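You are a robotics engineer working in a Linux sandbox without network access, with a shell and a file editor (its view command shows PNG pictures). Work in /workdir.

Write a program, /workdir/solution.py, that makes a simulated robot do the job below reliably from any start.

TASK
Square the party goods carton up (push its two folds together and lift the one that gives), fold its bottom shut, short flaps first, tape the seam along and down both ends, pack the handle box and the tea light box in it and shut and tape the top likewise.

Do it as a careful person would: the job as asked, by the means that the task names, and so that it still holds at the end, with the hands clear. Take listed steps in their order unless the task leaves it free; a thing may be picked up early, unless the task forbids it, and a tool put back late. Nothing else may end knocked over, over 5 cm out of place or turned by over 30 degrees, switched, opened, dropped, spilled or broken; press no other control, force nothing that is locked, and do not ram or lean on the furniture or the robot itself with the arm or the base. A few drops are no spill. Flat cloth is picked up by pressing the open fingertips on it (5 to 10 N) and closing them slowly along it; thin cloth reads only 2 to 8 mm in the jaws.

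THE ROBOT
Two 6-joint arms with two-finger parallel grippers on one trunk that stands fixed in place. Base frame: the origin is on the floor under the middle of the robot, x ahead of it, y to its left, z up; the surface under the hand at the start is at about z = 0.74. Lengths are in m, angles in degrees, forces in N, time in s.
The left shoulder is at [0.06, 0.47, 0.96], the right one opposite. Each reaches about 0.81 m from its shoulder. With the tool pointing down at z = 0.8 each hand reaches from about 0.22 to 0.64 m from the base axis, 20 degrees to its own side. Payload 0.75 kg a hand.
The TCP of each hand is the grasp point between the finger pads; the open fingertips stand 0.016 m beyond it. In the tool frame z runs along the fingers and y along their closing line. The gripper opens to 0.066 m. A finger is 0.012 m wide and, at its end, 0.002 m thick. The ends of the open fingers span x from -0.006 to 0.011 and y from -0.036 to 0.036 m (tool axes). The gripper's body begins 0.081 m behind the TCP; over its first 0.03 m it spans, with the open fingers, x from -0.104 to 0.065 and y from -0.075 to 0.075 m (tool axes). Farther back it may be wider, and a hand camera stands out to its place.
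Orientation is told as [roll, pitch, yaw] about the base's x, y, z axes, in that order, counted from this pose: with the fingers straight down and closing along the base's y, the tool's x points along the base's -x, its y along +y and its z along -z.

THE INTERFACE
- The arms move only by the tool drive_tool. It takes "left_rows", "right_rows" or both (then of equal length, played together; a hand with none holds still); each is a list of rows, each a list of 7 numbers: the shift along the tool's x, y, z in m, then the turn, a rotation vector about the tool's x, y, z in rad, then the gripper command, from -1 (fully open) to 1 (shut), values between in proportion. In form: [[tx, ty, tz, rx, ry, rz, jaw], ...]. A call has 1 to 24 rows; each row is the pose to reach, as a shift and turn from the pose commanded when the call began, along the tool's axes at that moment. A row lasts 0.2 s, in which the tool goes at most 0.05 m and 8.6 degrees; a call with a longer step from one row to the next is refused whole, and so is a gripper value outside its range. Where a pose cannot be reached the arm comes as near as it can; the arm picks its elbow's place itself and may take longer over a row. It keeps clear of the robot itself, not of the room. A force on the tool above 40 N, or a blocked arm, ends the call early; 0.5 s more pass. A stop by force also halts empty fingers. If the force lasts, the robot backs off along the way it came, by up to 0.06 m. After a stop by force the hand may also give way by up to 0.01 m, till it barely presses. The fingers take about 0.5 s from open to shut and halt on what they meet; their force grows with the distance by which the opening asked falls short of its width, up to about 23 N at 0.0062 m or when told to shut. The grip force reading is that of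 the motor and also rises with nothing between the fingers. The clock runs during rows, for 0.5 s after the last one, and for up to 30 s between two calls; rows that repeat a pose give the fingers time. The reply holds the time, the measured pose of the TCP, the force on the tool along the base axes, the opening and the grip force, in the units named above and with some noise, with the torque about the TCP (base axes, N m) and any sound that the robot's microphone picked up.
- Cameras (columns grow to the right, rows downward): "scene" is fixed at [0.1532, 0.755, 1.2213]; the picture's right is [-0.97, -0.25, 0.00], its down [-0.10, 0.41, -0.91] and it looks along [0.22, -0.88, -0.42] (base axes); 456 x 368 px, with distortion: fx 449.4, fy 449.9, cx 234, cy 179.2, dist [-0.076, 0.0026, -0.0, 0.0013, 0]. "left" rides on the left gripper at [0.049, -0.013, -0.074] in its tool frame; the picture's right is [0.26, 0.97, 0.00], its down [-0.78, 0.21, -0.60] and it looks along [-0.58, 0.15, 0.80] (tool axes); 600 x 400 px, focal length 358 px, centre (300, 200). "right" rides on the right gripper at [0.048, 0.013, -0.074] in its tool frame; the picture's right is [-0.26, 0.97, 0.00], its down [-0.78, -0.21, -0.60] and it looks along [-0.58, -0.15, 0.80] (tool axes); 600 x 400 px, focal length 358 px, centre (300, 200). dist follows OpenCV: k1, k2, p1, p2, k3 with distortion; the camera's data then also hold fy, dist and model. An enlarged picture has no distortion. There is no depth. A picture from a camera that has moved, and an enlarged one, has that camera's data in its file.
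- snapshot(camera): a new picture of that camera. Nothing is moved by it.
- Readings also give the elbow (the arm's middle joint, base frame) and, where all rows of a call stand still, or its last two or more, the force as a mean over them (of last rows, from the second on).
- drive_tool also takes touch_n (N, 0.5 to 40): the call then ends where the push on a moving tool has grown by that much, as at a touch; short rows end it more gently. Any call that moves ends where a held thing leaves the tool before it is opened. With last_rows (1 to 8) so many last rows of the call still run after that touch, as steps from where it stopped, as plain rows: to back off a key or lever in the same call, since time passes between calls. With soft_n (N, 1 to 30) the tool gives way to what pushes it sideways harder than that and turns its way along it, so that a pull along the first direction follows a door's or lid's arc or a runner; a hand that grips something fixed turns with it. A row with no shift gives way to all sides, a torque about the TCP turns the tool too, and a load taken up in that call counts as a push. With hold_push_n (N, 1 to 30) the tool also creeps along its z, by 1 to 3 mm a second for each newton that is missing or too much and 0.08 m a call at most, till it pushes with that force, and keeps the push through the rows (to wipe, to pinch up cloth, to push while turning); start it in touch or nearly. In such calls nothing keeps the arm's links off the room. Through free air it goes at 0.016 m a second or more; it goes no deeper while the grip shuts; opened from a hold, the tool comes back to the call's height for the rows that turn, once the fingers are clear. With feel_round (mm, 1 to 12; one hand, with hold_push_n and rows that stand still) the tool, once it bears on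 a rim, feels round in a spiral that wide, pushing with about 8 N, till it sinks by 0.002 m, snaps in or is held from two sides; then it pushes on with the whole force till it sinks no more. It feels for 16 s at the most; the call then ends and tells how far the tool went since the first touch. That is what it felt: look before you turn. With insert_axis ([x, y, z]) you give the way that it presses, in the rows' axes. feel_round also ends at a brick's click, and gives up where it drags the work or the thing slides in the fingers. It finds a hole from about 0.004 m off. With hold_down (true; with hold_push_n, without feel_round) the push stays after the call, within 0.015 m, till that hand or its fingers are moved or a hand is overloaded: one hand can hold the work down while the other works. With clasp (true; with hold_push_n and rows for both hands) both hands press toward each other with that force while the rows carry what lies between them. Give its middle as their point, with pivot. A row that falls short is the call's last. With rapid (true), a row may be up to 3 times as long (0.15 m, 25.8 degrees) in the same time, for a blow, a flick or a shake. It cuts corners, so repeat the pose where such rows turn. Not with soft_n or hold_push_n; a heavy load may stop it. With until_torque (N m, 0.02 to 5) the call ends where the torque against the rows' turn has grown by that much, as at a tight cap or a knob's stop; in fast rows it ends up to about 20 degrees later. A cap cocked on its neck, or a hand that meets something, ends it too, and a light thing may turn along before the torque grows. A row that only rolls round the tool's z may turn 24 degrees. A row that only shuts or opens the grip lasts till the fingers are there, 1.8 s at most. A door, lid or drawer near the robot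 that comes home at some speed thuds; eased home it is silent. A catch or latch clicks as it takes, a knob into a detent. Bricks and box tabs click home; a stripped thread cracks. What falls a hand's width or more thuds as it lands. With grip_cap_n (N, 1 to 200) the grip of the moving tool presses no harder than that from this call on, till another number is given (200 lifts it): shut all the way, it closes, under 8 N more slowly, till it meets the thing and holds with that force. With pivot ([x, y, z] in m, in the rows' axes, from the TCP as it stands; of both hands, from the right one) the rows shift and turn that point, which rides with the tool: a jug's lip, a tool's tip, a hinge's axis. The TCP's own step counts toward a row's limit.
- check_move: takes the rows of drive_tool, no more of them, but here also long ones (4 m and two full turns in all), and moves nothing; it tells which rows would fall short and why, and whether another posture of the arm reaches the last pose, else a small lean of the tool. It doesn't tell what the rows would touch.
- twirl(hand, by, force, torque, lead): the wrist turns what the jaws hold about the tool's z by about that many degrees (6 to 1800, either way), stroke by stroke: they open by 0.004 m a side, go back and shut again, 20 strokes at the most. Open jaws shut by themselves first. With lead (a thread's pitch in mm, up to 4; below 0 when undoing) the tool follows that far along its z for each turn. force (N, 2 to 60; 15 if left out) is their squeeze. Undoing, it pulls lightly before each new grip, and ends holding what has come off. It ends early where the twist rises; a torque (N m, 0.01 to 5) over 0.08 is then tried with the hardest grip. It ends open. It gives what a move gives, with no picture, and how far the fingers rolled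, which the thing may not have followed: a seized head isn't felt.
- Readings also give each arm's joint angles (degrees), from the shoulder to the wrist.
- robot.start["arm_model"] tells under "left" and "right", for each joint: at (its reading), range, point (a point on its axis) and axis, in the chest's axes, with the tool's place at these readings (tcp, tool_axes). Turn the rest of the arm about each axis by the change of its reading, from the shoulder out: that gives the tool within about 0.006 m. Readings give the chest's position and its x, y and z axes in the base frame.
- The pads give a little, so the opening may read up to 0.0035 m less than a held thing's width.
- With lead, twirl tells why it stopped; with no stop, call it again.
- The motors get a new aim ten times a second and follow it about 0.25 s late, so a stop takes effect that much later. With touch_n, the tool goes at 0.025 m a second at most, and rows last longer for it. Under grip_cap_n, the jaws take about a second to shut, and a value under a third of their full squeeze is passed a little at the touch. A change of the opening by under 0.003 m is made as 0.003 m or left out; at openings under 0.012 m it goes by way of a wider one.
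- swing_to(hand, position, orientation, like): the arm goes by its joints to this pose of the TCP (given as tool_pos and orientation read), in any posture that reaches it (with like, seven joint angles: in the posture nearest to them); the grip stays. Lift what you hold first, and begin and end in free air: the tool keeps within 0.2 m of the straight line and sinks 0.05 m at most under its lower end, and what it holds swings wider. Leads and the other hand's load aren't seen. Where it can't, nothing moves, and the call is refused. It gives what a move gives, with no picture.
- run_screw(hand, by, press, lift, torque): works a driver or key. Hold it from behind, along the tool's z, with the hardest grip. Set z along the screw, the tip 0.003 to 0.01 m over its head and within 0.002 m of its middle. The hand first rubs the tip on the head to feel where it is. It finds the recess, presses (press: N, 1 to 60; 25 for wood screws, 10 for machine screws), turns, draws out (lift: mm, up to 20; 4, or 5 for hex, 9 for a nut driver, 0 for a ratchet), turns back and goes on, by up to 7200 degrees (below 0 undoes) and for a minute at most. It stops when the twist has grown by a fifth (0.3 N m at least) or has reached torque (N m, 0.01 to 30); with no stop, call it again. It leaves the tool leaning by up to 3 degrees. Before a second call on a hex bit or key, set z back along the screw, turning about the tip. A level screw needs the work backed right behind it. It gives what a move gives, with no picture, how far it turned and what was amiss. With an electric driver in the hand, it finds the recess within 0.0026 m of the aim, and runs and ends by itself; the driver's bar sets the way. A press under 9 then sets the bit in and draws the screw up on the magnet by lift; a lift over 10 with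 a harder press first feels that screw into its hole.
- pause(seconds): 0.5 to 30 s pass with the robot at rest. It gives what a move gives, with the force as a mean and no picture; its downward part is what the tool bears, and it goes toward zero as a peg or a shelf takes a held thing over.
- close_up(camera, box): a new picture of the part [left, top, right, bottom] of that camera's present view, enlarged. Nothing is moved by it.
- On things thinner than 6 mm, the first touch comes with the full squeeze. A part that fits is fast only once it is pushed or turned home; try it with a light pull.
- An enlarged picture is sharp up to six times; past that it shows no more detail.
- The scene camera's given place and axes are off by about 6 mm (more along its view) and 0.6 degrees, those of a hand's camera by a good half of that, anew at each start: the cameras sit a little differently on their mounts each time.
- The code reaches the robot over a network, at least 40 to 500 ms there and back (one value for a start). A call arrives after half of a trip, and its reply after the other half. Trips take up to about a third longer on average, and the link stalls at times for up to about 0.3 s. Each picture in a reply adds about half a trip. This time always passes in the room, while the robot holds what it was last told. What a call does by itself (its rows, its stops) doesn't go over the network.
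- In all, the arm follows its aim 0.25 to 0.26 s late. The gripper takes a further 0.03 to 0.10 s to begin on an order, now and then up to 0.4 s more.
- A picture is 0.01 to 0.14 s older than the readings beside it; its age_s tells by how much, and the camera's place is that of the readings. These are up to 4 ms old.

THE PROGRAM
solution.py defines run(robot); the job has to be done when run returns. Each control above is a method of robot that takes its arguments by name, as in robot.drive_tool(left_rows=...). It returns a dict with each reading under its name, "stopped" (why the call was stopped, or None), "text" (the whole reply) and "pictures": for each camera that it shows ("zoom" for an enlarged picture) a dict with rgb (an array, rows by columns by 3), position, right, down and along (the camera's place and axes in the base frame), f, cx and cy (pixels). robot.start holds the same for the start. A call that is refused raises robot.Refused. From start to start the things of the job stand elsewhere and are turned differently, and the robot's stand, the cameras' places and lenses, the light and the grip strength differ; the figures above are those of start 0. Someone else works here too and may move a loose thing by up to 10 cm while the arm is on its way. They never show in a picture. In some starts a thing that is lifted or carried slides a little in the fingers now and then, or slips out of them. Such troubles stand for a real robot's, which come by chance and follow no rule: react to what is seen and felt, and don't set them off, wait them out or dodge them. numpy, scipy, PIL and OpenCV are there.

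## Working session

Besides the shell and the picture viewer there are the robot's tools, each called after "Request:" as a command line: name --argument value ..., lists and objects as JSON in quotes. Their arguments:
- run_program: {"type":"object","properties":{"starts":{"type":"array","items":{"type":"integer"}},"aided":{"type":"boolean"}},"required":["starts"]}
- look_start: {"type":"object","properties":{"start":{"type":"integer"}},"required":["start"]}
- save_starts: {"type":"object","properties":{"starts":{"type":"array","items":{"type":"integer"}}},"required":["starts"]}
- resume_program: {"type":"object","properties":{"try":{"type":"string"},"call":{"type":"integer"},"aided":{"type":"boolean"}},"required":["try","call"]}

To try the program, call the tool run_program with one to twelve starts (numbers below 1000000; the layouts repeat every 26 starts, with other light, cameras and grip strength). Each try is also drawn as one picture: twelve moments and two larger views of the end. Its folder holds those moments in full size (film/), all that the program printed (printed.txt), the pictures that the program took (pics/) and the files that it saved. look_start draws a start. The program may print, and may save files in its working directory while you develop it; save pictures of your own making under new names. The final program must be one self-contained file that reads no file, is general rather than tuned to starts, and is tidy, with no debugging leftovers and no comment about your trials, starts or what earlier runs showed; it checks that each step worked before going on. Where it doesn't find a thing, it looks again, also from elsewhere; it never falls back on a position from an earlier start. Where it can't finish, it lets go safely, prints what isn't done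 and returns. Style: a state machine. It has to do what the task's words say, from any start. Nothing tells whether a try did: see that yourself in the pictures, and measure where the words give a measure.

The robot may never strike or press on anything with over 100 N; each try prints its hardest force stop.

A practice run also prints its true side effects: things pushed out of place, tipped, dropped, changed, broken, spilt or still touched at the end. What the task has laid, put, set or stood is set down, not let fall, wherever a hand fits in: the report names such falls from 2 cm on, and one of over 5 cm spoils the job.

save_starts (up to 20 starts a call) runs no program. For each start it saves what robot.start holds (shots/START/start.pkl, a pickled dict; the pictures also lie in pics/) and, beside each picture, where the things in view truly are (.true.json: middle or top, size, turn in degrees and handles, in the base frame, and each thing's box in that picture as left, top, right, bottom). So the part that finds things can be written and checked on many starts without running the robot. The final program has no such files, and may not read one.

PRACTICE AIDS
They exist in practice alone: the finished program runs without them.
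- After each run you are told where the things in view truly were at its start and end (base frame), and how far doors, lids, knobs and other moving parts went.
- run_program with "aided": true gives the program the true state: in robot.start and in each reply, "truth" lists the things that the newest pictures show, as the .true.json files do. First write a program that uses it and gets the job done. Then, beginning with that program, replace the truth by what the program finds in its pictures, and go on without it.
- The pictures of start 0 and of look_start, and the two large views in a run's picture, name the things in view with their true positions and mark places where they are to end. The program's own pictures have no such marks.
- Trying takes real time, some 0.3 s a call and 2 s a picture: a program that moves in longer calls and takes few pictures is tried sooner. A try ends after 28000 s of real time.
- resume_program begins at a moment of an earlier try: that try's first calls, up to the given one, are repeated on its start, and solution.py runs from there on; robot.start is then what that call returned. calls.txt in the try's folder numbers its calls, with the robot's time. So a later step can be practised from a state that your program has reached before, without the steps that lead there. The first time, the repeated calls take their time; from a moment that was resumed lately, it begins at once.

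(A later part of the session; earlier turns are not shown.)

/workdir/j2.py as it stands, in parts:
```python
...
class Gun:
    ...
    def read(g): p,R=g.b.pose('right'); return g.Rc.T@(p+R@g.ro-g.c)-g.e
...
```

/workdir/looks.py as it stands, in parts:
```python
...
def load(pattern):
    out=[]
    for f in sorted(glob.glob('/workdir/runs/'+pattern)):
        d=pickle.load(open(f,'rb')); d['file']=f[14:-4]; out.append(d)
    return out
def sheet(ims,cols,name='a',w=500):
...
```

```bash
cd /workdir && cat src/c_hands.py src/d_boxes.py
```

```text
# ---------------------------------------------------------------------------- handling the carton

BLANK_MIDDLE = sum(FOLDS.values()) / 2
ROLLING_AXIS = TABLE + 0.2
OVERBEND = 135
TWIST = 40

# A way to roll: the left hand's wall, the heights of the walls' middle before and after, the clasp's
# offset from it (ahead, up), the angle, and the hands' twist and droop at the outset.
Way = namedtuple("Way", "wall heights offset angle twist droop")
STAND_UP = Way(0, (TABLE + HALF_WIDTH, RIM_INVERTED - WALL / 2), (-0.018, 0.015), 90, 45, 0)
TURN_OVER = Way(-90, (RIM_INVERTED - WALL / 2, RIM_UPRIGHT - WALL / 2), (0, -0.024), -180, 195, 4)


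def flap_point(carton, outward, hinge, rim, angle, radius, sideways=0.0):
    """A point just off a flap's outer face; outward is its wall's bearing in the carton's frame."""
    wall = Place(carton.x, carton.y, carton.yaw + outward)
    return wall.point(hinge - radius * sind(angle) + 0.003 * cosd(angle), sideways,
                      rim + radius * cosd(angle) + 0.003 * sind(angle))


class CartonWork:
    """The moves that the two hands make on the carton."""

    def __init__(self, arms):
        self.arms = arms

    def drag(self, start, goal, grips):
        """Slides the flat blank under the fingertips; grips says how far along it each hand presses."""
        steps = math.ceil(max(start.distance(goal) / 0.02, abs(goal.yaw - start.yaw) / 4, 1))
        places = [start.toward(goal, share) for share in np.linspace(0, 1, steps + 1)]
        paths = {hand: self.pressing_path(hand, places, along) for hand, along in grips.items()}
        if not all(paths.values()):
            return False
        self.arms.swing(**{hand: shifted(path[0], 0.12 * UP) for hand, path in paths.items()})
        self.arms.move(**{hand: shifted(path[0], 0.015 * UP) for hand, path in paths.items()})
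        pressed = {hand: [pushing(hand, pose, -(10 if pose.R[2, 2] < -cosd(16) else 20) * UP) for pose in path]
                   for hand, path in paths.items()}
        self.arms.move(**{hand: path[0] for hand, path in pressed.items()}, step=0.012)
        self.arms.move(**pressed, step=0.025, hold=2)
        self.arms.move(**{hand: shifted(path[-1], 0.02 * UP) for hand, path in paths.items()}, step=0.015)
        self.arms.move(**{hand: shifted(path[-1], 0.12 * UP) for hand, path in paths.items()})
        return True

    @staticmethod
    def pressing_path(hand, places, along):
        """The most upright hand that reaches a spot of the blank at all of its places, if any does."""
        across = float(np.clip(min(place.x for place in places) - 0.35, -0.05, 0.04))
        points = [place.point(along, across, TABLE + 0.011) for place in places]
        lean = azimuth_of(SHOULDER[hand] - np.mean(points, axis=0))
        for tilt in (5, 15, 23, 30):
            path = [tip_at(point, leaning(lean, tilt), SHUT) for point in points]
            if within_reach(hand, shifted(path[0], 0.12 * UP), *path, shifted(path[-1], 0.12 * UP)):
                return path
        return None

    def raise_fold(self, blank, opening):
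        """Pushes the two folds together and lifts the right one, till the carton lies open on its side.

        That fold gives only when its upper layer is pushed. So the right hand, leaning outward,
        stands on its outer finger, and the opening sets the height of the inner one.
        """
        arms = self.arms
        along = heading(blank.yaw)
        jaws = {"left": SHUT, "right": jaw_for(opening)}
        axes = {hand: leaning(blank.yaw + 90 - 90 * SIDE[hand], 29, -90 * SIDE[hand]) for hand in HANDS}
        inner = {"left": TIP, "right": TIP + vec(0, opening / 2, 0)}
        standing = {"left": TABLE, "right": TABLE + opening * sind(29)}

        def finger(hand, point, inward=0.0, down=0.0):
            force = -inward * SIDE[hand] * along - down * UP
            return pushing(hand, Pose(point - axes[hand] @ inner[hand], axes[hand], jaws[hand]), force)

        def beside(hand, rise, down=0.0):
            return finger(hand, blank.point(FOLDS[hand] + SIDE[hand] * 0.018, 0, standing[hand] + rise), 0, down)

        def where(hand):
            pose = arms.pose(hand)
            return pose.p + pose.R @ inner[hand]

        arms.swing(**{hand: beside(hand, 0.13) for hand in HANDS})
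        arms.both(lambda hand: beside(hand, 0.02))
        for rise in np.arange(0.002, -0.012, -0.003):
            hovering = [hand for hand in HANDS if rise > 0 or arms.force(hand)[2] < 9]
            if hovering:
                arms.move(**{hand: beside(hand, rise, 8) for hand in hovering}, step=0.006)
        floor, stop = where("left")[2], where("right")
        arms.move(right=finger("right", stop, 0, 12))

        def anchor():
            return blank.point(blank.local(where("left"))[0], 0, floor)

        down, track = 6.5, [anchor()]
        while len(track) < 3 or (len(track) < 10 and np.linalg.norm(track[-1] - track[-3]) > 0.003):
            arms.move(left=finger("left", anchor(), 15, down), step=0.008)
            down = float(np.clip(down + 800 * (where("left")[2] - floor - 0.002), 3, 10))
            track.append(anchor())
        self.check_clasp((FOLDS["left"] - FOLDS["right"]) / 2)
        jaws["right"] = jaw_for(opening + 0.004)
        corner = where("left")
        arms.move(left=finger("left", corner, 15, 9), right=finger("right", stop, 20, 10), step=0.006, hold=2)
        arms.move(right=finger("right", where("right") + 0.025 * UP, 21), step=0.005, hold=2)
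        corner, length = where("left"), np.linalg.norm(where("left") - where("right"))

        def lifting(angle, force):
            point = corner - (length - 0.17 + 0.17 * cosd(angle)) * along + (0.006 + 0.17 * sind(angle)) * UP
            inward, _, up = force * unit(corner - point) @ rot_z(blank.yaw)
            return finger("right", point, inward, -up)

        arms.move(left=finger("left", corner, 11, 8), right=[lifting(20, 18), lifting(30, 14), lifting(38, 11)],
                  step=0.01)
        print("gave", length - np.linalg.norm(where("left") - where("right")))
        gave = np.linalg.norm(where("left") - where("right")) < length - 0.008
        if gave:
            arms.move(left=finger("left", corner, 9, 8), right=lifting(50, 7), step=0.01)
            axes["left"] = leaning(blank.yaw, 45, -90)
            arms.move(left=finger("left", corner, 5, 6), step=0.01)
            arms.move(right=[lifting(angle, 5) for angle in range(55, 111, 5)], step=0.015)
        else:
            arms.move(right=[lifting(25, 10), lifting(10, 10), lifting(2, 8)], step=0.01)
        arms.move(left=[finger("left", corner + share * (0.55 * along + UP)) for share in (0.005, 0.03, 0.25)],
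                  step=0.02)
        if gave:
            arms.move(right=[lifting(angle, 0) for angle in range(115, OVERBEND + 1, 4)], step=0.012, hold=2)
            arms.move(right=[lifting(angle, 0) for angle in range(OVERBEND, 110, -4)], step=0.012)
        arms.move(right=[finger("right", where("right") - distance * axes["right"][:, 2])
                         for distance in (0.01, 0.05, 0.15)], step=0.012)

    def roll(self, start, goal, way):
        """Clasps two opposite walls and turns the carton about the line between the hands.

        The hands stay nearly square to the walls, since a fingertip that leans slides off.
        """
        arms = self.arms
        half = HALF_WIDTH if way.wall % 180 else HALF_LENGTH
        start_z, goal_z = way.heights

        def palm(hand, place, z, angle, outside):
            frame = rot_z(place.yaw + way.wall - 90)
            offset = vec(way.offset[0], SIDE[hand] * (half + outside), way.offset[1])
            axes = rot_x(SIDE[hand] * way.droop) @ rot_y(way.twist + angle) @ leaning(SIDE[hand] * 90, 90)
            return tip_at(place.point(z=z) + frame @ rot_y(angle) @ offset, frame @ axes, OPEN)

        def clasp(hand, place, z, angle):
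            return pushing(hand, palm(hand, place, z, angle, 0), -SIDE[hand] * 22 * heading(place.yaw + way.wall))

        def height(angle):
            return (rot_y(angle) @ vec(way.offset[0], 0, way.offset[1]))[2]

        def tips():
            return np.mean([arms.tip(hand)[2] for hand in HANDS])

        arms.swing(**{hand: palm(hand, start, start_z + 0.2, 0, 0.08) for hand in HANDS})
        arms.both(lambda hand: palm(hand, start, start_z + 0.004, 0, 0.05))
        arms.both(lambda hand: palm(hand, start, start_z + 0.004, 0, 0.01), step=0.012)
        arms.both(lambda hand: clasp(hand, start, start_z + 0.004, 0), step=0.01, hold=2)
        self.check_clasp(half)
        sag = tips() - start_z - height(0)
        arms.both(lambda hand: [clasp(hand, start.toward(goal, share), ROLLING_AXIS - height(way.angle * share),
                                      way.angle * share) for share in np.linspace(0, 1, abs(way.angle) // 10 + 1)]
                  + [clasp(hand, goal, goal_z + 0.02, way.angle)], step=0.02, turn=5.1)
        self.check_clasp(half)
        drop = tips() - (goal_z + height(way.angle) + sag) + 0.004
        arms.both(lambda hand: shifted(arms.command[hand], -drop * UP), step=0.008)
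        arms.both(lambda hand: palm(hand, goal, goal_z + 0.005, way.angle, 0.03), step=0.01)
        arms.both(lambda hand: palm(hand, goal, goal_z + 0.2, way.angle, 0.09))

    def check_clasp(self, half):
        span = np.linalg.norm(self.arms.tip("left") - self.arms.tip("right"))
        print("span", round(span - 2 * half, 4))
        if abs(span - 2 * half) > 0.025:
            raise Trouble("the carton is not between the hands")

    def steer(self, start, goal, rim):
        """Slides and turns the carton, holding it by the long flap that stands nearer to the right hand."""
        arms = self.arms

        def hand(place, rise, jaw):
            point = place.point(0, HALF_WIDTH - BOARD / 2, rim + FLAP - 0.03 + rise)
            return tip_at(point, leaning(place.yaw + 180, 12), jaw)

        arms.swing(right=hand(start, 0.07, OPEN))
        trim = arms.settle(right=hand(start, 0.07, OPEN))["right"]
        arms.move(right=shifted(hand(start, 0, OPEN), trim), step=0.015)
        arms.grip("right", SHUT, hold=4, grip_cap_n=200)
        print("flap", arms.width("right"))
        if not 0.0005 < arms.width("right") < 0.008:
            raise Trouble("the flap is not between the fingers")
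        steps = math.ceil(max(abs(goal.yaw - start.yaw) / 5, 1))
        arms.move(right=[shifted(hand(start.toward(goal, share), 0.004, SHUT), trim)
                         for share in np.linspace(0, 1, steps + 1)], step=0.015)
        arms.settle(axes=(1, 1, 0), tolerance=0.003, right=hand(goal, 0, SHUT))
        arms.grip("right", OPEN)
        arms.move(right=shifted(arms.command["right"], 0.08 * UP), step=0.025)

    def break_creases(self, fingers):
        """Folds two opposite flaps halfway in, the left one first, along the poses that fingers gives.

        A fresh crease resists and then gives at once, so the other hand braces its own flap near the hinge.
        """
        arms = self.arms
        stages = [(-8, 0.07, 80), (10, 0.07, 72), (25, 0.068, 58), (40, 0.064, 48), (52, 0.055, 48)]
        arms.swing(**{hand: shifted(fingers(hand, -50, 0.085, 55), 0.09 * UP) for hand in HANDS})
        arms.both(lambda hand: fingers(hand, -35, 0.075, 78))
        arms.settle(tolerance=0.003, **{hand: fingers(hand, -35, 0.075, 78) for hand in HANDS})
        arms.move(left=fingers("left", *stages[0]),
                  right=[fingers("right", -25, 0.045, 80), fingers("right", 6, 0.04, 80)], step=0.015, hold=0)
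        arms.move(left=[fingers("left", *stage) for stage in stages[1:] + [(58, 0.028, 52)]], step=0.015, hold=0)
        arms.move(right=[fingers("right", *stage) for stage in [(-16, 0.045, 80), (-12, 0.07, 80)] + stages],
                  step=0.015, hold=0)

    def break_short_flaps(self, carton, rim):
        """Folds both short flaps in for the first time; the open fingers keep the limp carton from shearing."""

        def fingers(hand, angle, radius, tilt):
            outward = 90 - 90 * SIDE[hand]
            point = flap_point(carton, outward, 0.12, rim, angle, radius)
            return tip_at(point, leaning(carton.yaw + outward, tilt, 180), OPEN)

        self.break_creases(fingers)
        self.arms.both(lambda hand: [fingers(hand, angle, 0.052, 46) for angle in (65, 85, 50, 15)]
                       + [shifted(fingers(hand, -10, 0.07, 40), 0.06 * UP)], step=0.02)

    def crease_short_flaps(self, carton, rim):
        """Presses both short flaps in against their walls, so that they stay below the rim when let go.

        The hands are twisted, which lets their bodies sink in between the long flaps. Where the
        carton is out of square, the flaps' corners catch on the rim, and a sway frees them.
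        """
        arms = self.arms

        def finger(hand, angle, radius, tilt, sway=0.0):
            outward = 90 - 90 * SIDE[hand]
            point = flap_point(carton, outward, 0.12, rim, angle, radius, sway)
            return tip_at(point, leaning(carton.yaw + outward, tilt, 180 + TWIST * SIDE[hand]), SHUT)

        def pressing(hand, tilt):
            while stretch(hand, finger(hand, 152 - tilt, 0.05, tilt)) > 0.59:
                tilt += 2
            return pushing(hand, finger(hand, 152 - tilt, 0.05, tilt), 9 * SIDE[hand] * heading(carton.yaw) - 3 * UP)

        arms.swing(**{hand: shifted(finger(hand, 5, 0.06, 25), 0.09 * UP) for hand in HANDS})
        arms.both(lambda hand: finger(hand, 5, 0.065, 25))
        arms.both(lambda hand: [finger(hand, 58, 0.055, 25), finger(hand, 80, 0.048, 22)], step=0.015, hold=0)
        for sway in (0, -0.008, -0.016, 0.008, 0.016, -0.012, -0.024, 0):
            arms.both(lambda hand: pushing(hand, finger(hand, 108, 0.045, 18, sway), -8 * UP), step=0.008, hold=2)
            if max(arms.tip(hand)[2] for hand in HANDS) < rim - 0.006:
                break
        else:
            raise Trouble("the short flaps do not pass the rim")
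        arms.both(lambda hand: [finger(hand, 125, 0.045, 10), finger(hand, 140, 0.045, 8)], step=0.015, hold=0)
        for lean in (0, 13, -13, 0):
            arms.both(lambda hand: pressing(hand, lean * SIDE[hand] if lean else 5), step=0.012, turn=4, hold=3)
        arms.both(lambda hand: [finger(hand, angle, 0.045, 6) for angle in (135, 110, 85)]
                  + [shifted(finger(hand, 85, 0.04, 5), 0.04 * UP), shifted(finger(hand, 85, 0.03, 15), 0.12 * UP)],
                  step=0.02)

    def shut_long_flaps(self, carton, rim):
        """Folds both long flaps down and leaves the left hand astride the seam, holding them."""
        arms = self.arms

        def fingers(hand, angle, radius=0.058, tilt=45, rise=0.0):
            outward = -90 * SIDE[hand]
            point = flap_point(carton, outward, 0.085, rim + BOARD, angle, radius, -0.03 * SIDE[hand]) + rise * UP
            return tip_at(point, leaning(carton.yaw + outward, tilt), OPEN)

        self.break_creases(fingers)
        arms.both(lambda hand: [fingers(hand, angle) for angle in (60, 72, 85)]
                  + [pushing(hand, fingers(hand, 90), -14 * UP)], step=0.015)
        arms.move(left=[fingers("left", angle) for angle in (75, 55, 35, 20)] + [fingers("left", 20, rise=0.04)],
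                  step=0.02)

        def astride(across, height):
            return tip_at(carton.point(0.078, across, rim + BOARD + height), leaning(carton.yaw - 22, 30), OPEN)

        arms.move(left=[astride(-0.05, 0.10), astride(-0.04, 0.06)])
        trim = arms.settle(axes=(1, 1, 0), left=astride(-0.04, 0.06))["left"]
        arms.move(left=[shifted(astride(*stage), trim) for stage in ((-0.02, 0.04), (-0.008, 0.025), (0, 0.008))],
                  step=0.012)
        arms.move(left=pushing("left", shifted(astride(0, 0), trim), -13 * UP), step=0.01)
        arms.move(right=[fingers("right", 90, rise=0.02), fingers("right", 30, 0.08, rise=0.02),
                         fingers("right", -45, 0.09, rise=0.06)], step=0.02)

    def lift_left(self):
        """Takes the left hand off the carton's top and to the side."""
        lifted = shifted(self.arms.pose("left", OPEN), 0.025 * UP)
        self.arms.move(left=[lifted, shifted(lifted, vec(0.02, 0.2, 0.04))], step=0.025)

    def steady(self, carton, top):
        """Presses on the left flap from the side, clear of the seam, so that the carton does not slide."""
        arms = self.arms

        def fingers(across, height):
            return tip_at(carton.point(0, across, top + height), leaning(carton.yaw - 90, 30, 180), OPEN)

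        arms.swing(left=fingers(-0.2, 0.06))
        arms.move(left=fingers(-0.062, 0.015), step=0.025)
        trim = arms.settle(axes=(1, 1, 0), left=fingers(-0.062, 0.015))["left"]
        arms.move(left=pushing("left", shifted(fingers(-0.06, 0), trim), -16 * UP), step=0.01)


# ---------------------------------------------------------------------------- handling the boxes

Grasp = namedtuple("Grasp", "flip pitch roll offset")
PACKING_PITCH = 18
ANY_GRASP = sorted((Grasp(*choice) for choice in itertools.product(
    (0, 180), (0, 10, 20, 30, 40, -10, -20, -30, -40), (0, 10, -10, 20, -20), (0, 0.02, -0.02, 0.04, -0.04))),
    key=lambda grasp: abs(grasp.pitch - 10) + 3 * abs(grasp.roll) + 700 * abs(grasp.offset))
PACKING_GRASPS = [Grasp(flip, PACKING_PITCH, 0, 0) for flip in (0, 180)]


def grasp_pose(name, place, grasp, rise=0.0, jaw=OPEN):
    axes = rot_z(place.yaw + grasp.flip) @ rot_x(grasp.roll) @ rot_y(-grasp.pitch) @ TOOL_DOWN
    point = place.point(grasp.offset, 0, TABLE + BOX_SIZES[name][2] - 0.01)
    return Pose(point + rise * rot_z(place.yaw + grasp.flip) @ rot_x(grasp.roll) @ UP, axes, jaw)


def clear_of_robot(pose):
    """Whether the gripper's body stays off the plate that the robot stands on."""
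    body = pose.p + np.array(list(itertools.product((-0.104, 0.065), (-0.075, 0.075), (-0.081, -0.111)))) @ pose.R.T
    return not np.any((body[:, 0] < 0.18) & (body[:, 2] < 0.84))


def can_grasp(name, place, grasp):
    poses = [grasp_pose(name, place, grasp, rise) for rise in (0.1, 0)]
    return within_reach("left", *poses) and clear_of_robot(poses[-1])


def gap_between(outline, other):
    """The clear distance between two rectangles, below zero where they overlap."""
    gaps = []
    for one, two in ((outline, other), (other, outline)):
        for corner, neighbour in zip(one, np.roll(one, 1, axis=0)):
            gaps.append(((two - corner) @ unit(corner - neighbour)).min())
    return max(gaps)


class BoxWork:
    """The moves that the left hand makes with the boxes."""

    def __init__(self, arms, eyes):
        self.arms, self.eyes = arms, eyes

    def pick(self, name, place, grasp):
        """Takes a box, looking again on the way down; returns the height that the hand read at the grip."""
        arms = self.arms
        arms.swing(left=grasp_pose(name, place, grasp, 0.12))
        for rise in (0.12, 0.04):
            for _ in range(3):
                arms.move(left=grasp_pose(name, place, grasp, rise))
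                trim = arms.settle(left=grasp_pose(name, place, grasp, rise))["left"]
                before, place = place, self.eyes.box_below(name, place)
                if not can_grasp(name, place, grasp):
                    raise Trouble(f"the {name} has moved out of reach")
                if before.distance(place) < 0.015:
                    break
        for rise in (0.03, 0):
            arms.move(left=shifted(grasp_pose(name, place, grasp, rise), trim), step=0.012)
            if rise:
                trim = arms.settle(left=grasp_pose(name, place, grasp, rise))["left"]
        if arms.pose("left").p[2] > grasp_pose(name, place, grasp).p[2] + 0.012:
            raise Trouble(f"a finger has landed on the {name}")
        arms.grip("left", SHUT, hold=5, grip_cap_n=14)
        height = arms.pose("left").p[2]
        arms.move(left=shifted(grasp_pose(name, place, grasp, 0.1, SHUT), trim), step=0.02)
        self.check_grip(name)
        return height

    def check_grip(self, name):
        if abs(self.arms.width("left") - BOX_SIZES[name][1] + 0.002) > 0.006:
            raise Dropped(f"the {name} is not in the hand")

    def put(self, name, place, grasp, height):
        """Sets the held box down on the table."""
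        arms = self.arms
        arms.swing(left=grasp_pose(name, place, grasp, 0.1, SHUT), step=0.025, turn=6)
        arms.move(left=grasp_pose(name, place, grasp, 0.025, SHUT), step=0.02)
        self.check_grip(name)
        arms.move(left=shifted(arms.command["left"], (height - 0.005 - arms.pose("left").p[2]) * UP), step=0.008)
        arms.grip("left", OPEN)
        arms.move(left=grasp_pose(name, place, grasp, 0.12), step=0.025)

    def pack(self, name, carton, lean, height):
        """Lowers the held box into the carton, leaning the hand so that the box goes to one side."""
        arms = self.arms
        floor = height + 2 * BOARD + BOX_SIZES[name][1] / 2 * abs(sind(lean))

        def at(z, lean, jaw=SHUT):
            axes = rot_z(carton.yaw + 180) @ rot_x(lean) @ rot_y(-PACKING_PITCH) @ TOOL_DOWN
            point = carton.point(0.018) + 0.09 * axes[:, 2]
            return Pose(vec(point[0], point[1], z), axes, jaw)

        over = at(RIM_UPRIGHT + FLAP + 0.06, 12)
        arms.swing(left=shifted(over, 0.29 * heading(carton.yaw)), step=0.025, turn=6)
        arms.move(left=over, step=0.025)
        trim = arms.settle(left=over)["left"]
        self.check_grip(name)
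        arms.move(left=[shifted(at(floor + 0.16, 12), trim), shifted(at(floor + 0.11, lean), trim)], step=0.02)
        trim = arms.settle(left=at(floor + 0.11, lean))["left"]
        arms.move(left=shifted(at(floor + 0.03, lean), trim), step=0.015)
        arms.move(left=shifted(arms.command["left"], (floor - 0.008 - arms.pose("left").p[2]) * UP), step=0.008)
        print("pack", name, arms.pose("left").p[2] - floor, carton.local(arms.pose("left").p))
        arms.grip("left", OPEN)
        arms.move(left=shifted(at(floor + 0.11, lean, OPEN), trim), step=0.015, hold=0)
        arms.move(left=[at(floor + 0.16, 12, OPEN), over._replace(jaw=OPEN)], step=0.025)
```

```bash
cd /workdir && cat src/e_gun.py src/f_job.py
```

```text
# ---------------------------------------------------------------------------- handling the tape gun

GUN_GRIP = vec(-0.118, -0.0265, 0.029)
GUN_NOSE = 0.235
ROLLER_RADIUS = 0.012
ROLLER_IN_HAND = vec(0.10, 0.036, 0.21)


class GunWork:
    """The moves that the right hand makes with the tape gun."""

    def __init__(self, arms, eyes):
        self.arms, self.eyes = arms, eyes
        self.roller, self.trim, self.depth = ROLLER_IN_HAND, 0 * UP, 0.0

    @staticmethod
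    def on_arc(gun, angle, rise=0.0, jaw=SHUT):
        """The hand at the handle while the gun is tipped up by angle about its nose."""
        along = GUN_NOSE * (1 - cosd(angle)) - GUN_GRIP[2] * sind(angle)
        z = GUN_NOSE * sind(angle) + GUN_GRIP[2] * cosd(angle)
        return Pose(gun.point(GUN_GRIP[0] + along, GUN_GRIP[1], TABLE + z + rise),
                    leaning(gun.yaw + 180, angle / 3, 180), jaw)

    def take(self, gun):
        """Grips the handle lightly, lets the gun swing down as it is lifted, then grips it hard."""
        arms = self.arms
        arms.swing(right=self.on_arc(gun, 0, 0.16, OPEN))
        for _ in range(3):
            arms.move(right=self.on_arc(gun, 0, 0.09, OPEN))
            trim = arms.settle(right=self.on_arc(gun, 0, 0.09, OPEN))["right"]
            before, gun = gun, self.eyes.gun_below(gun)
            if before.distance(gun) < 0.015:
                break
        arms.move(right=[shifted(self.on_arc(gun, 0, rise, OPEN), trim) for rise in (0.05, -0.005)], step=0.015)
        arms.grip("right", SHUT, hold=6, grip_cap_n=13)
        self.check_grip()
        arms.move(right=[shifted(self.on_arc(gun, angle, 0.006), trim) for angle in range(5, 61, 5)],
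                  step=0.015, hold=0)
        arms.grip("right", SHUT, grip_cap_n=200)
        arms.move(right=shifted(self.on_arc(gun, 60, 0.07), vec(-0.03, 0, 0)), step=0.02, turn=4)
        self.check_grip()
        return gun

    def check_grip(self):
        if not 0.018 < self.arms.width("right") < 0.03:
            raise Dropped("the tape gun is not in the hand")

    def put_back(self, gun):
        """Stands the gun on its nose and lowers the handle to the table."""
        arms = self.arms
        arms.move(right=shifted(self.on_arc(gun, 88, 0.05), vec(-0.03, 0, 0)), step=0.025, turn=5)
        arms.move(right=[self.on_arc(gun, 88, 0.015)] + [self.on_arc(gun, angle, 0.008) for angle in (80, 70, 60, 50)],
                  step=0.012, hold=0)
        arms.move(right=[self.on_arc(gun, angle, 0.004) for angle in range(45, 0, -5)] + [self.on_arc(gun, 0, -0.004)],
                  step=0.015, hold=2, grip_cap_n=13)
        arms.grip("right", OPEN, grip_cap_n=200)
        arms.move(right=self.on_arc(gun, 0, 0.14, OPEN), step=0.025)

    def rolling(self, carton, along, z, lean):
        """The hand's pose that has the gun hanging in the seam's plane with its roller at (along, z).

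        The lean is that of the line from the roller up to the grip, toward the near end.
        """
        skew = math.degrees(math.atan2(self.roller[0], self.roller[2]))
        offset = math.degrees(math.asin(unit(self.roller)[1]))
        for more in range(16):
            axes = leaning(carton.yaw, lean + offset + more, -90) @ rot_y(-skew)
            pose = Pose(carton.point(along, 0, z) - axes @ self.roller + self.trim, axes, SHUT)
            if stretch("right", pose) < 0.596:
                break
        return pose

    def line_up(self, carton, top):
        """Brings the roller over the far end of the seam and measures where it is in the hand."""
        arms = self.arms
        self.roller, self.trim = ROLLER_IN_HAND, 0 * UP
        arms.move(right=CARRY, step=0.025, turn=5)
        arms.swing(right=SKEWED, step=0.025, turn=6)
        arms.grip("right", SHUT)
        arms.move(right=self.rolling(carton, -0.15, top + 0.06, 27), step=0.025, turn=5)
        for _ in range(4):
            hover = self.rolling(carton, -0.165, top + 0.025, 21)
            arms.move(right=hover, step=0.015, hold=2)
            self.check_grip()
            hand = arms.pose("right")
            seen = self.eyes.roller(carton, top, hand.p + hand.R @ self.roller)
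            before, self.roller, self.trim = self.roller, (seen - hand.p) @ hand.R, (hover.p - hand.p) / 2
            print("roller", self.roller.round(3), self.trim.round(3))
            if np.linalg.norm(self.roller - before) < 0.012:
                return
        raise Trouble("the tape gun does not keep its place in the hand")

    def go(self, carton, along, z, lean):
        """Takes the roller to a place and returns the torque that pries the gun up, about the wrist."""
        self.arms.move(right=self.rolling(carton, along, z, lean), step=0.01)
        self.eyes.report(self, carton, (along, z, lean))
        return self.arms.torque("right") @ heading(carton.yaw + 90)

    def press_along(self, carton, stages, inward, load_of, depth=0.0):
        """Rolls through the stages, going deeper along inward till the torque shows a firm press.

        The wrist has play, so the roller only presses once the hand aims well into the carton.
        """
        for along, z, lean in stages:
            for _ in range(5):
                load = load_of(self.go(carton, along + depth * inward[0], z + depth * inward[1], lean))
                depth = min(depth + np.clip(0.012 * (0.9 - load), -0.008, 0.008), 0.035)
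                if load > 0.45:
                    break
        return depth

    @staticmethod
    def on_top(top, along, lean):
        return along, top + ROLLER_RADIUS - 0.02 - 0.0008 * (lean - 19), lean

    def tape_far_end(self, carton, top):
        """Rolls up the far wall, over its edge and along the first part of the seam.

        Down the wall the gun has to hang plumb, or its side plate keeps the roller off.
        """
        wall = -HALF_LENGTH - ROLLER_RADIUS
        self.go(carton, wall - 0.03, top - 0.02, 11)
        self.go(carton, wall - 0.02, top - 0.048, 3)
        climb = [(wall + 0.038, top + z, lean) for z, lean in ((-0.048, -5), (-0.028, -2), (-0.005, 5))]
        depth = self.press_along(carton, climb, (1, 0), float)
        self.go(carton, wall + 0.034 + depth, top + 0.012, 12)
        self.go(carton, wall + 0.05 + depth, top + 0.002, 16)
        self.depth = self.press_along(carton, [self.on_top(top, -0.06, 18), self.on_top(top, -0.035, 19)],
                                      (0, -1), float)

    def tape_middle(self, carton, top):
        stages = [self.on_top(top, along, 19 + 38 * (along + 0.035) / 0.175) for along in np.linspace(-0.01, 0.14, 7)]
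        self.depth = self.press_along(carton, stages, (0, -1), float, self.depth)

    def tape_near_end(self, carton, top):
        """Rolls on till the gun drops off the near edge, then down the near wall, and breaks the tape."""
        wall = HALF_LENGTH + ROLLER_RADIUS
        for along in np.arange(0.148, 0.21, 0.008):
            if self.go(carton, *self.on_top(top - self.depth, along, 57)) < -0.1:
                break
        else:
            raise Trouble("the roller does not come to the carton's near edge")
        hanging = self.go(carton, along - 0.005, top - 0.003, 57)
        descent = [(along - 0.05, top + z, 57) for z in (-0.003, -0.025, -0.048)]
        self.press_along(carton, descent, (-1, 0), lambda torque: 1.2 * (hanging - torque))
        self.go(carton, along, top - 0.045, 57)
        self.go(carton, wall + 0.055, top + 0.07, 46)
        self.arms.move(right=self.rolling(carton, 0.05, top + 0.1, 36), step=0.025, turn=5)

    def carry_back(self):
        self.arms.move(right=SKEWED, step=0.025, turn=5)
        self.arms.swing(right=CARRY, step=0.025, turn=6)


CARRY = Pose(vec(0.31, -0.50, 1.14), leaning(180, 10, 180), SHUT)
SKEWED = Pose(vec(0.33, -0.36, 1.21), leaning(167, 20, -90) @ rot_y(-26), SHUT)


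# ---------------------------------------------------------------------------- the job

WORK = {"bottom": Place(0.395, -0.045, 90), "top": Place(0.365, -0.045, 90)}
TAPING = {"bottom": Place(0.365, -0.125, 167), "top": Place(0.39, -0.11, 167)}
GUN_AREA, BLANK_AREA, BOX_AREA = vec(0.47, -0.61, TABLE), vec(0.40, -0.22, TABLE), vec(0.45, 0.14, TABLE)
OPENINGS = (0.020, 0.0165, 0.0235)


class Job:
    """The state machine. Each state returns the name of the next one, or None at the end."""

    def __init__(self, robot):
        self.arms = Arms(robot)
        self.eyes = Eyes(self.arms)
        self.work = CartonWork(self.arms)
        self.box_work = BoxWork(self.arms, self.eyes)
        self.gun_work = GunWork(self.arms, self.eyes)
        self.end = "bottom"
        self.carton = self.gun = self.gun_home = self.blank_goal = None
        self.boxes = {}
        self.to_pack = list(BOX_SIZES)
        self.lifts = 0

    def watch(self, target):
        self.arms.swing(**{hand: viewpoint(hand, target) for hand in HANDS})

    def see_standing(self):
        self.watch(self.carton.point(z=RIM[self.end] - 0.06))
        self.carton = self.eyes.standing(self.carton, self.end)
        return self.carton

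    def survey(self):
        self.arms.swing(left=viewpoint("left", BOX_AREA), right=viewpoint("right", GUN_AREA, 125))
        self.gun = self.gun_home = self.eyes.gun()
        self.blank_goal = Place(0.39, max(-0.09, self.gun.y + 0.053 + 0.45), 90)
        return "make_room"

    def make_room(self):
        """Moves each box that lies in the way, or where it cannot be taken for packing, to the left."""
        self.watch(BOX_AREA)
        self.boxes = self.eyes.boxes(self.to_pack)
        outlines = {name: place.corners(*BOX_SIZES[name][:2]) for name, place in self.boxes.items()}
        row = self.blank_goal.y + 0.305
        for name in sorted(self.boxes, key=lambda name: self.boxes[name].x):
            if outlines[name][:, 1].min() < row - 0.045 or not self.packing_grasp(name, self.boxes[name]):
                self.park(name, row, [outline for other, outline in outlines.items() if other != name])
                return "make_room"
        return "place_blank"

    @staticmethod
    def packing_grasp(name, place):
        return next((grasp for grasp in PACKING_GRASPS if can_grasp(name, place, grasp)), None)

    def park(self, name, row, others):
        place = self.boxes[name]
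        slots = [Place(x, row + shift, 0) for shift in (0, 0.04, 0.08) for x in (0.365, 0.55, 0.34, 0.58, 0.61, 0.46)]
        slots = [slot for slot in slots if self.packing_grasp(name, slot)
                 and all(gap_between(slot.corners(*BOX_SIZES[name][:2]), other) > 0.03 for other in others)]
        for grasp in (grasp for grasp in ANY_GRASP if can_grasp(name, place, grasp)):
            for slot, turn in itertools.product(slots, (0, 180)):
                slot, level = slot._replace(yaw=turn), grasp._replace(roll=0)
                if can_grasp(name, slot, level):
                    print("park", name, place, grasp, slot)
                    self.box_work.put(name, slot, level, self.box_work.pick(name, place, grasp))
                    return
        raise Trouble(f"the {name} cannot be moved out of the way")

    def place_blank(self):
        """Slides the flat carton to where both hands reach its folds."""
        self.watch(self.carton.point(BLANK_MIDDLE, z=TABLE) if self.carton else BLANK_AREA)
        self.carton, goal = self.eyes.blank(self.carton), self.blank_goal
        if self.carton.distance(goal) < 0.02 and abs(self.carton.yaw - goal.yaw) < 7:
            return "square_up"
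        if self.work.drag(self.carton, goal, {"left": 0.07, "right": -0.2}):
            self.carton = goal
            return "place_blank"
        nearer = Place(min(self.carton.x, goal.x), goal.y, self.carton.yaw)
        if self.work.drag(self.carton, nearer, {"right": BLANK_MIDDLE}):
            self.carton = nearer
            return "place_blank"
        raise Trouble("the flat carton is out of reach")

    def square_up(self):
        self.lifts += 1
        self.work.raise_fold(self.carton, OPENINGS[(self.lifts - 1) % len(OPENINGS)])
        return "stand_up"

    def stand_up(self):
        self.watch(self.carton.point(-0.03, z=TABLE + 0.08))
        self.carton, opening = self.eyes.lying(self.carton)
        if opening < 45:
            return "place_blank"
        self.work.roll(self.carton, WORK["bottom"], STAND_UP)
        self.carton = WORK["bottom"]
        return "fold_short_flaps"

    def fold_short_flaps(self):
        self.work.break_short_flaps(self.see_standing(), RIM[self.end])
        return "crease_short_flaps"

    def crease_short_flaps(self):
        self.work.crease_short_flaps(self.see_standing(), RIM[self.end])
        return "turn_for_taping"

    def steer_to(self, goal):
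        """Takes the carton to goal; tells whether it was there already."""
        carton = self.see_standing()
        if carton.distance(goal) < 0.015 and abs(carton.yaw - goal.yaw) < 6:
            return True
        self.work.steer(carton, goal, RIM[self.end])
        self.carton = goal
        return False

    def turn_for_taping(self):
        return "fold_long_flaps" if self.steer_to(TAPING[self.end]) else "turn_for_taping"

    def fold_long_flaps(self):
        self.work.shut_long_flaps(self.carton, RIM[self.end])
        return "take_gun"

    def take_gun(self):
        self.gun = self.gun_work.take(self.gun)
        return "tape"

    def tape(self):
        gun, carton, top = self.gun_work, self.carton, RIM[self.end] + BOARD
        gun.line_up(carton, top)
        gun.tape_far_end(carton, top)
        self.work.lift_left()
        self.work.steady(carton, top)
        gun.tape_middle(carton, top)
        gun.tape_near_end(carton, top)
        self.work.lift_left()
        return "return_gun"

    def return_gun(self):
        self.gun_work.carry_back()
        self.gun_work.put_back(self.gun_home)
        self.gun = self.gun_home
        return "turn_over" if self.end == "bottom" else "finish"

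    def turn_over(self):
        self.work.roll(self.see_standing(), TAPING["bottom"], TURN_OVER)
        self.carton, self.end = TAPING["bottom"], "top"
        return "turn_back"

    def turn_back(self):
        return "pack" if self.steer_to(WORK["top"]) else "turn_back"

    def pack(self):
        name = self.to_pack[0]
        carton = self.see_standing()
        place = self.boxes[name]
        height = self.box_work.pick(name, place, self.packing_grasp(name, place))
        self.box_work.pack(name, carton, 20 if len(self.to_pack) == 2 else -15, height)
        self.to_pack.remove(name)
        return "pack" if self.to_pack else "fold_short_flaps"

    def finish(self):
        self.see_standing()
        return None
```

```bash
cd /workdir && cat src/z_dev.py build.py vt.py vt3.py looks.py; ls runs | tail -30
```

```text
# ---------------------------------------------------------------------------- DEV ONLY
import pickle, os, traceback
np.set_printoptions(precision=4, suppress=True, linewidth=170)
LOOKS = []


class TrueEyes:
    def __init__(self, arms):
        self.arms = arms
        self.truth = {}

    def look(self, kind, cameras, **info):
        pictures, fresh = {}, {}
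        for camera in cameras:
            reply = self.arms.call("snapshot", camera=camera)
            pictures[camera] = reply["pictures"][camera]
            for thing in reply.get("truth") or []:
                fresh[thing["name"].replace("party goods ", "")] = thing
        self.truth.update(fresh)
        self.fresh = list(fresh)
        LOOKS.append(dict(kind=kind, call=self.arms.count, pictures=pictures, truth=dict(self.truth), fresh=list(fresh),
                          hands={h: tuple(self.arms.pose(h, self.arms.width(h))) for h in HANDS},
                          info={k: tuple(v) if isinstance(v, Place) else v for k, v in info.items()}))
        if os.environ.get("DRY") is None:
            pickle.dump(LOOKS[-1], open("look_%03d_%s.pkl" % (self.arms.count, kind), "wb"))
        return self.truth

    def flaps(self):
        t = self.truth
        c = t.get("carton", {})
        print("    C", c.get("centre"), c.get("yaw"), c.get("tilt"), " ".join("".join(w[0] for w in k.split()[1:]) + "=%.0f" % v["now"] for k, v in sorted(t.items()) if "now" in v and "carton" in k))

    def gun_place(self):
        g = self.truth["blue tape gun"]
        return Place(*Place(*g["handles"][0][:2], g["yaw"]).point(0.13, 0.0265)[:2], g["yaw"])

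    def gun(self):
        self.look("gun", ("left", "right", "scene"))
        return self.gun_place()

    def gun_below(self, prior):
        self.look("gun_below", ("right", "scene"), prior=prior)
        return self.gun_place()

    def boxes(self, names):
        t = self.look("boxes", ("left", "right", "scene"))
        return {n: Place(*t[n]["centre"][:2], t[n]["yaw"]) for n in names}

    def box_below(self, name, prior):
        t = self.look("box_below", ("left", "scene"), name=name, prior=prior)[name]
        return Place(*t["centre"][:2], prior.yaw + wrap(t["yaw"] - prior.yaw, 180))

    def blank(self, prior):
        t = self.look("blank", ("left", "right", "scene"))["carton"]
        self.flaps()
        return Place(*t["centre"][:2], t["yaw"] + 180)

    def middle(self, near):
        t = self.truth
        front, normal = vec(*t["carton"]["centre"]), heading(t["carton"]["yaw"] + 90)
        if t["carton"].get("tilt", 0) < 45:
            c = (front + vec(*t["carton back wall"]["centre"])) / 2
        else:
            rest = np.mean([t[k]["centre"] for k in self.fresh if k.startswith("carton ") and "centre" in t[k]], axis=0)
            side = np.sign((rest - front) @ normal)
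            c = front + side * 0.0868 * normal
            if "carton back wall" in self.fresh:
                c = (front + vec(*t["carton back wall"]["centre"])) / 2
        return Place(c[0], c[1], near + wrap(t["carton"]["yaw"] - near, 180))

    def lying(self, prior):
        t = self.look("lying", ("left", "right", "scene"), prior=prior)
        self.flaps()
        angle = 180 - t["carton back wall"]["now"]
        return (prior if angle < 45 else self.middle(90)), angle

    def tipped(self, prior):
        self.look("tipped", ("left", "right", "scene"), prior=prior)
        self.flaps()
        return self.middle(90)

    def standing(self, prior, end):
        self.look("standing", ("left", "right", "scene"), prior=prior, end=end)
        self.flaps()
        return self.middle(prior.yaw)

    def true_roller(self):
        g = self.truth["blue tape gun"]
        hand = self.arms.pose("right")
        h = vec(*g["handles"][0])
        d = unit(vec(*g["centre"]) - h)
        y = -unit(hand.R[:, 1] - d * (hand.R[:, 1] @ d))
        a = math.degrees(math.atan2(0.017, 0.0935))
        return h + 0.235 * (d * cosd(a) - y * sind(a)) - 0.0335 * (y * cosd(a) + d * sind(a))

    def roller(self, carton, top, guess):
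        self.look("roller", ("left", "right", "scene"), carton=carton, top=top, guess=guess)
        self.flaps()
        return self.true_roller()

    def report(self, gun, carton, stage):
        arms = self.arms
        heard, torque = arms.listen(), arms.torque("right") @ rot_z(carton.yaw)
        if not DEV.get("roller"):
            hand = arms.pose("right")
            return print("[%d]" % arms.count, (round(stage[0] * 1e3), round(stage[1] * 1e3), round(stage[2])), "read", np.round(carton.local(hand.p + hand.R @ gun.roller) * 1e3).astype(int),
                         "T%.2f" % torque[1], "w%.1f" % (arms.width("right") * 1e3), heard.replace("heard:", ""), file=open("tape.txt", "a"))
        for thing in arms.call("snapshot", camera="right").get("truth") or []:
            self.truth[thing["name"].replace("party goods ", "")] = thing
        hand = arms.pose("right")
        mm = lambda p: np.round(carton.local(p) * 1e3).astype(int)
        print("[%d]" % arms.count, (round(stage[0] * 1e3), round(stage[1] * 1e3), round(stage[2])), "true", mm(self.true_roller()), "read", mm(hand.p + hand.R @ gun.roller),
              "T%.2f" % torque[1], "w%.1f" % (arms.width("right") * 1e3), heard.replace("heard:", ""), "C", mm(self.middle(carton.yaw).point())[:2])


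_call = Arms.call
Arms.count = 0
def _counted(self, tool, **arguments):
    self.count += 1
    return _call(self, tool, **arguments)
Arms.call = _counted
def spy(arms, camera=None):
    if not (camera or DEV.get("spy")): return ""
    t = {x["name"].replace("party goods ", ""): x for x in arms.call("snapshot", camera=camera or DEV["spy"]).get("truth") or []}
    if "carton" not in t or "carton back wall" not in t: return str([(k, v["now"]) for k, v in t.items() if "wall" in k])
    c = (vec(*t["carton"]["centre"]) + vec(*t["carton back wall"]["centre"])) / 2
    return "C %s %s %s lw %s" % (np.round(c * 1e3).astype(int), t["carton"]["yaw"], t["carton"].get("tilt"), [t.get("carton " + k, {}).get("now") for k in ("left wall", "left bottom flap", "right bottom flap", "left top flap")])
_drive = Arms.drive
def _traced(self, rows, options):
    try:
        _drive(self, rows, options)
    finally:
        if os.environ.get("DRY") is None:
            where = [f for f in traceback.extract_stack() if f.filename.endswith("solution.py") and f.name not in ("run", "drive", "move", "_traced", "both", "swing", "settle", "grip")][-1]
            f = lambda v, k=1: "(" + " ".join("%.0f" % (x * k) for x in v) + ")"
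            with open("trace.txt", "a") as out:
                print("[%d] %s:%d" % (self.count, where.name, where.lineno), *["%s %s d%s F%s w%.0f" % (h[0], f(self.tip(h), 1e3), f(self.tip(h) - rows[h][-1].p - rows[h][-1].R @ TIP, 1e3), f(self.readings[h + "_wrist_force"]), self.width(h) * 1e3) for h in rows], self.readings["stopped"] or "", spy(self), file=out)
Arms.drive = _traced
if "Eyes" not in globals() or DEV.get("truth"):
    Eyes = TrueEyes


def plain(v):
    if isinstance(v, (Place, Pose, Grasp)): return ("@", type(v).__name__, tuple(v))
    if isinstance(v, dict): return {k: plain(x) for k, x in v.items()}
    return v


def unplain(v):
    if isinstance(v, tuple) and v and isinstance(v[0], str) and v[0] == "@": return globals()[v[1]](*v[2])
    if isinstance(v, dict): return {k: unplain(x) for k, x in v.items()}
    return v


def data(o):
    return {k: plain(v) for k, v in vars(o).items() if k not in ("robot", "readings", "arms", "eyes", "work", "box_work", "gun_work")}


def run(robot):
    job = Job(robot)
    parts = dict(job=job, arms=job.arms, eyes=job.eyes, gun=job.gun_work)
    state = "survey"
    if DEV.get("resume"):
        import glob
        saved = pickle.load(open(glob.glob("/workdir/runs/%s*/at_%03d_*.pkl" % DEV["resume"])[0], "rb"))
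        state = saved["state"]
        for k, o in parts.items(): vars(o).update(unplain(saved[k]))
        job.arms.call("pause", seconds=0.5)
    if DEV.get("exp"):
        return experiment(job)
    count, seen = 0, []
    while state and count < DEV.get("states", 60):
        count += 1
        seen.append(state)
        if seen[-6:] == [state] * 6: break
        print("== [%d] %s t=%.0f" % (job.arms.count, state, job.arms.readings["time_s"]))
        if os.environ.get("DRY") is None:
            pickle.dump(dict(state=state, **{k: data(o) for k, o in parts.items()}), open("at_%03d_%s.pkl" % (job.arms.count, state), "wb"))
        if state == DEV.get("until") and count > 1: break
        try:
            state = getattr(job, state)()
        except Trouble as trouble:
            print("TROUBLE", trouble, [(f.name, f.lineno) for f in traceback.extract_tb(trouble.__traceback__)][1:-1])
            for h in HANDS: print(h, job.arms.pose(h).p, job.arms.readings[h + "_joint angles"], job.arms.readings[h + "_wrist_force"])
            break
"""python3 build.py [final] [k=v ...]"""
import sys,glob
args=sys.argv[1:]
parts=sorted(glob.glob('/workdir/src/[a-y]_*.py'))
s=''.join(open(p).read() for p in parts)
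if 'final' not in args:
    dev={a.split('=')[0]:eval(a.split('=',1)[1]) for a in args}
    s+='\n\nDEV = %r\n'%dev+open('/workdir/src/z_dev.py').read()
    if dev.get('exp'): s+=open('/workdir/src/zz_exp.py').read()
open('/workdir/solution.py','w').write(s)
import sys,time; sys.path.insert(0,'/workdir')
from looks import *
exec(open('/workdir/src/a_base.py').read()+open('/workdir/src/b_eyes.py').read())
np.set_printoptions(precision=3,suppress=True,linewidth=200)
def views_of(d,cams=('left','right','scene')):
    return [View(d['pictures'][c], vec(*d['hands'][c][0]) if c!='scene' else None) for c in cams if c in d['pictures']]
PAL=dict(mat=(0,160,0),card=(200,160,110),tape=(255,200,0),orange=(255,80,0),purple=(170,0,255),blue=(0,90,255),light=(255,255,255),dark=(40,40,40))
def classes(v): return sum(s[...,None]*np.array(PAL[k]) for k,s in v.shares.items())
def overlay(v,model,values,corr,crop=True):
    faces=placed(model,values); edges=edge_spots(faces,np.ptp(faces[:, 0], axis=0).max()/60)
    keep,n,off,sharp=find_outline(v,v.evidence(model.colours),faces,edges,corr,6)
    px=v.project(spots(faces,edges[0][keep],edges[1][keep]),corr)
    im=cv2.resize(np.clip((v.rgb/255)**0.7*255,0,255).astype(np.uint8),None,fx=3,fy=3,interpolation=cv2.INTER_CUBIC)
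    for p,o,s in zip(px,off,sharp):
        cv2.circle(im,tuple(int(x) for x in p*3+1.5),2,(0,255,255) if s and abs(o)<2.5 else (255,0,0) if abs(o)>=2.5 else (255,255,255),-1)
    if crop and len(px):
        c=(px.min(0)+px.max(0))/2*3; h=max(np.ptp(px,axis=0).max()*3*0.6,90)
        im=cv2.getRectSubPix(im,(int(2*h),int(1.6*h)),tuple(float(x) for x in c))
    return im
def true_standing(d,near):
    t=d['truth']
    if 'carton' not in d['fresh'] or 'carton back wall' not in d['fresh']: return None
    c=(vec(*t['carton']['centre'])+vec(*t['carton back wall']['centre']))/2
    return vec(c[0],c[1],near+wrap(t['carton']['yaw']-near,180))
class Replay(Eyes):
    def __init__(self,d): self.d=d; self.last=[]
    def look(self,cameras=('left','right','scene')): self.V=views_of(self.d,cameras); return self.V
    def locate(self,name,model,views,start,slack=(),least=0.5,**k):
        f=fit(model,views,start,vec(0.03,0.03,12,*slack),**k); self.last.append((model,views,start,f)); return f
    def info(self,i=-1):
        m,V,s,f=self.last[i]
        return 'sup %.2f %s spr %s rot %s sw %s ds %s'%(f.support,[int(x) for x in f.edges],(f.spread[:3]*(1e3,1e3,1)).round(1),np.degrees(np.linalg.norm(f.corrections[:,:3],axis=1)).round(1),f.corrections[:,6].round(1),((f.values-s)[:3]*(1e3,1e3,1)).round(0))
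    def pics(self,i=-1):
        m,V,s,f=self.last[i]; return [(overlay(v,m,f.values,c),self.d['file']) for v,c in zip(V,f.corrections)]
def err(p,t,period=360): return '%5.1f %5.1f %5.1f'%((p[0]-t[0])*1e3,(p[1]-t[1])*1e3,wrap(p[2]-t[2],period))
def true_gun(d):
    if 'blue tape gun' not in d['truth']: return (0,0,0)
    g=d['truth']['blue tape gun']; return (*Place(*g["handles"][0][:2], g["yaw"]).point(0.13, 0.0265)[:2], g["yaw"])
def true_of(d,n,add=0): t=d['truth'][n]; return (*t['centre'][:2],t['yaw']+add)
exec(open('/workdir/vt.py').read())
import pickle,copy
from scipy.optimize import least_squares
D=[]
for i in range(26):
    s=pickle.load(open('/workdir/shots/%d/start.pkl'%i,'rb'))
    class R: start=s
    for h in HANDS:
        hand=Arms(R).pose(h); v=View(s['pictures'][h],hand.p)
        v.position,v.axes=(v.position-hand.p)@hand.R,hand.R.T@v.axes; v.pivot=v.position; v.on_hand=False
        v.slack=vec(1e-4,1e-4,1e-4,0.004,0.004,0.004,0.5); D.append((i,h,v))
def fingers(x0,x1,a,b,c,d):
    return [(vec(x0,s*0.033,0.016),vec(x1-x0,0,0),0.03*vec(dx,s*dy,-1)) for s in (-1,1) for dx,dy in ((a,b),(c,0),(d,0))]
g=vec(-0.004,0.008,0.3,0.4,0.3,-0.3)
for it in range(5):
    model=Model(fingers,dict(dark=1)); G=[];S=[];F=[]
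    for i,h,v in D:
        f=fit(model,[v],vec(0,0,0,*g),vec(1e-5,1e-5,1e-3,0.001,0.001,0.1,0.1,0.1,0.1)*(1 if it<4 else 1e-2)); F.append(f)
        if f.support>0.4: G.append(f.values[3:]); S.append(f.corrections[0,3:6])
    g=np.median(G,0); m=np.mean(S,0); print(len(G),g*(1e3,1e3,1,1,1,1),m*1e3,np.std(S,0)*1e3,np.median([f.support for f in F]))
    if it<3: g[:2]-=m[0]
sheet([(overlay(v,model,f.values,f.corrections[0],False),'%d %s %.2f'%(i,h,f.support)) for (i,h,v),f in list(zip(D,F))[:4]],2,w=900)
import glob,pickle,sys,numpy as np
from PIL import Image, ImageDraw
def load(pattern):
    out=[]
    for f in sorted(glob.glob('/workdir/runs/'+pattern)):
        d=pickle.load(open(f,'rb')); d['file']=f[14:-4]; out.append(d)
    return out
def sheet(ims,cols,name='a',w=500):
    ims=[(Image.fromarray(np.ascontiguousarray(i).astype(np.uint8)).convert('RGB'),t) for i,t in ims]
    ims=[(i.resize((w,int(i.height*w/i.width)),Image.LANCZOS),t) for i,t in ims]
    h=max(i.height for i,_ in ims)
    W=Image.new('RGB',(w*cols,h*((len(ims)+cols-1)//cols)))
    for k,(i,t) in enumerate(ims):
        ImageDraw.Draw(i).text((3,3),t,fill=(255,255,0)); W.paste(i,((k%cols)*w,(k//cols)*h))
    W.save('/workdir/view/%s.png'%name)
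068_start0
068_start13
068_start14
068_start17
068_start21
068_start3
069_start0
069_start13
069_start14
069_start17
069_start21
069_start3
070_start13
071_start0
072_start0
073_start0
074_start17
075_start17
076_start17
077_start17
078_start17
079_start17
080_start17
081_start17
082_start17
083_start17
084_start17
085_start17
086_start17
087_start17
```

```bash
cd /workdir && ls runs/*/look_*roller* && cat > t.py <<'E'
exec(open('/workdir/vt.py').read())
D=load('*/look_*_roller.pkl')
ims=[]
for d in D[-3:]:
    for c in ('left','right','scene'):
        ims.append(((d['pictures'][c]['rgb']/255)**0.7*255,d['file']+' '+c))
    print(d['file'],d['info'],d['truth']['blue tape gun'])
sheet(ims,3,w=600)
E
python3 t.py
```

```text
runs/064_start7/look_122_roller.pkl
runs/064_start7/look_130_roller.pkl
runs/064_start7/look_135_roller.pkl
runs/065_start7/look_116_roller.pkl
runs/067_start7/look_131_roller.pkl
runs/067_start7/look_135_roller.pkl
runs/067_start7/look_362_roller.pkl
runs/067_start7/look_366_roller.pkl
067_start7/look_135_roller {'carton': (np.float64(0.358), np.float64(-0.1265), 169.0), 'top': 0.9494999999999999, 'guess': array([ 0.515, -0.158,  0.958])} {'name': 'blue tape gun', 'centre': [0.496, -0.159, 1.107], 'size': [0.307, 0.125, 0.058], 'yaw': -7.0, 'tilt': 90, 'foot_top_z': [0.942, 1.273], 'handles': [[0.439, -0.152, 1.183]]}
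067_start7/look_362_roller {'carton': (np.float64(0.3855257515170475), np.float64(-0.1144246783766416), 167.0), 'top': 0.8714999999999999, 'guess': array([ 0.54 , -0.155,  0.889])} {'name': 'blue tape gun', 'centre': [0.522, -0.131, 1.037], 'size': [0.307, 0.125, 0.058], 'yaw': 34.0, 'tilt': 112, 'foot_top_z': [0.873, 1.2], 'handles': [[0.462, -0.158, 1.105]]}
067_start7/look_366_roller {'carton': (np.float64(0.3855257515170475), np.float64(-0.1144246783766416), 167.0), 'top': 0.8714999999999999, 'guess': array([ 0.542, -0.151,  0.893])} {'name': 'blue tape gun', 'centre': [0.519, -0.16, 1.041], 'size': [0.307, 0.125, 0.058], 'yaw': -1.0, 'tilt': 94, 'foot_top_z': [0.874, 1.207], 'handles': [[0.46, -0.156, 1.116]]}
```

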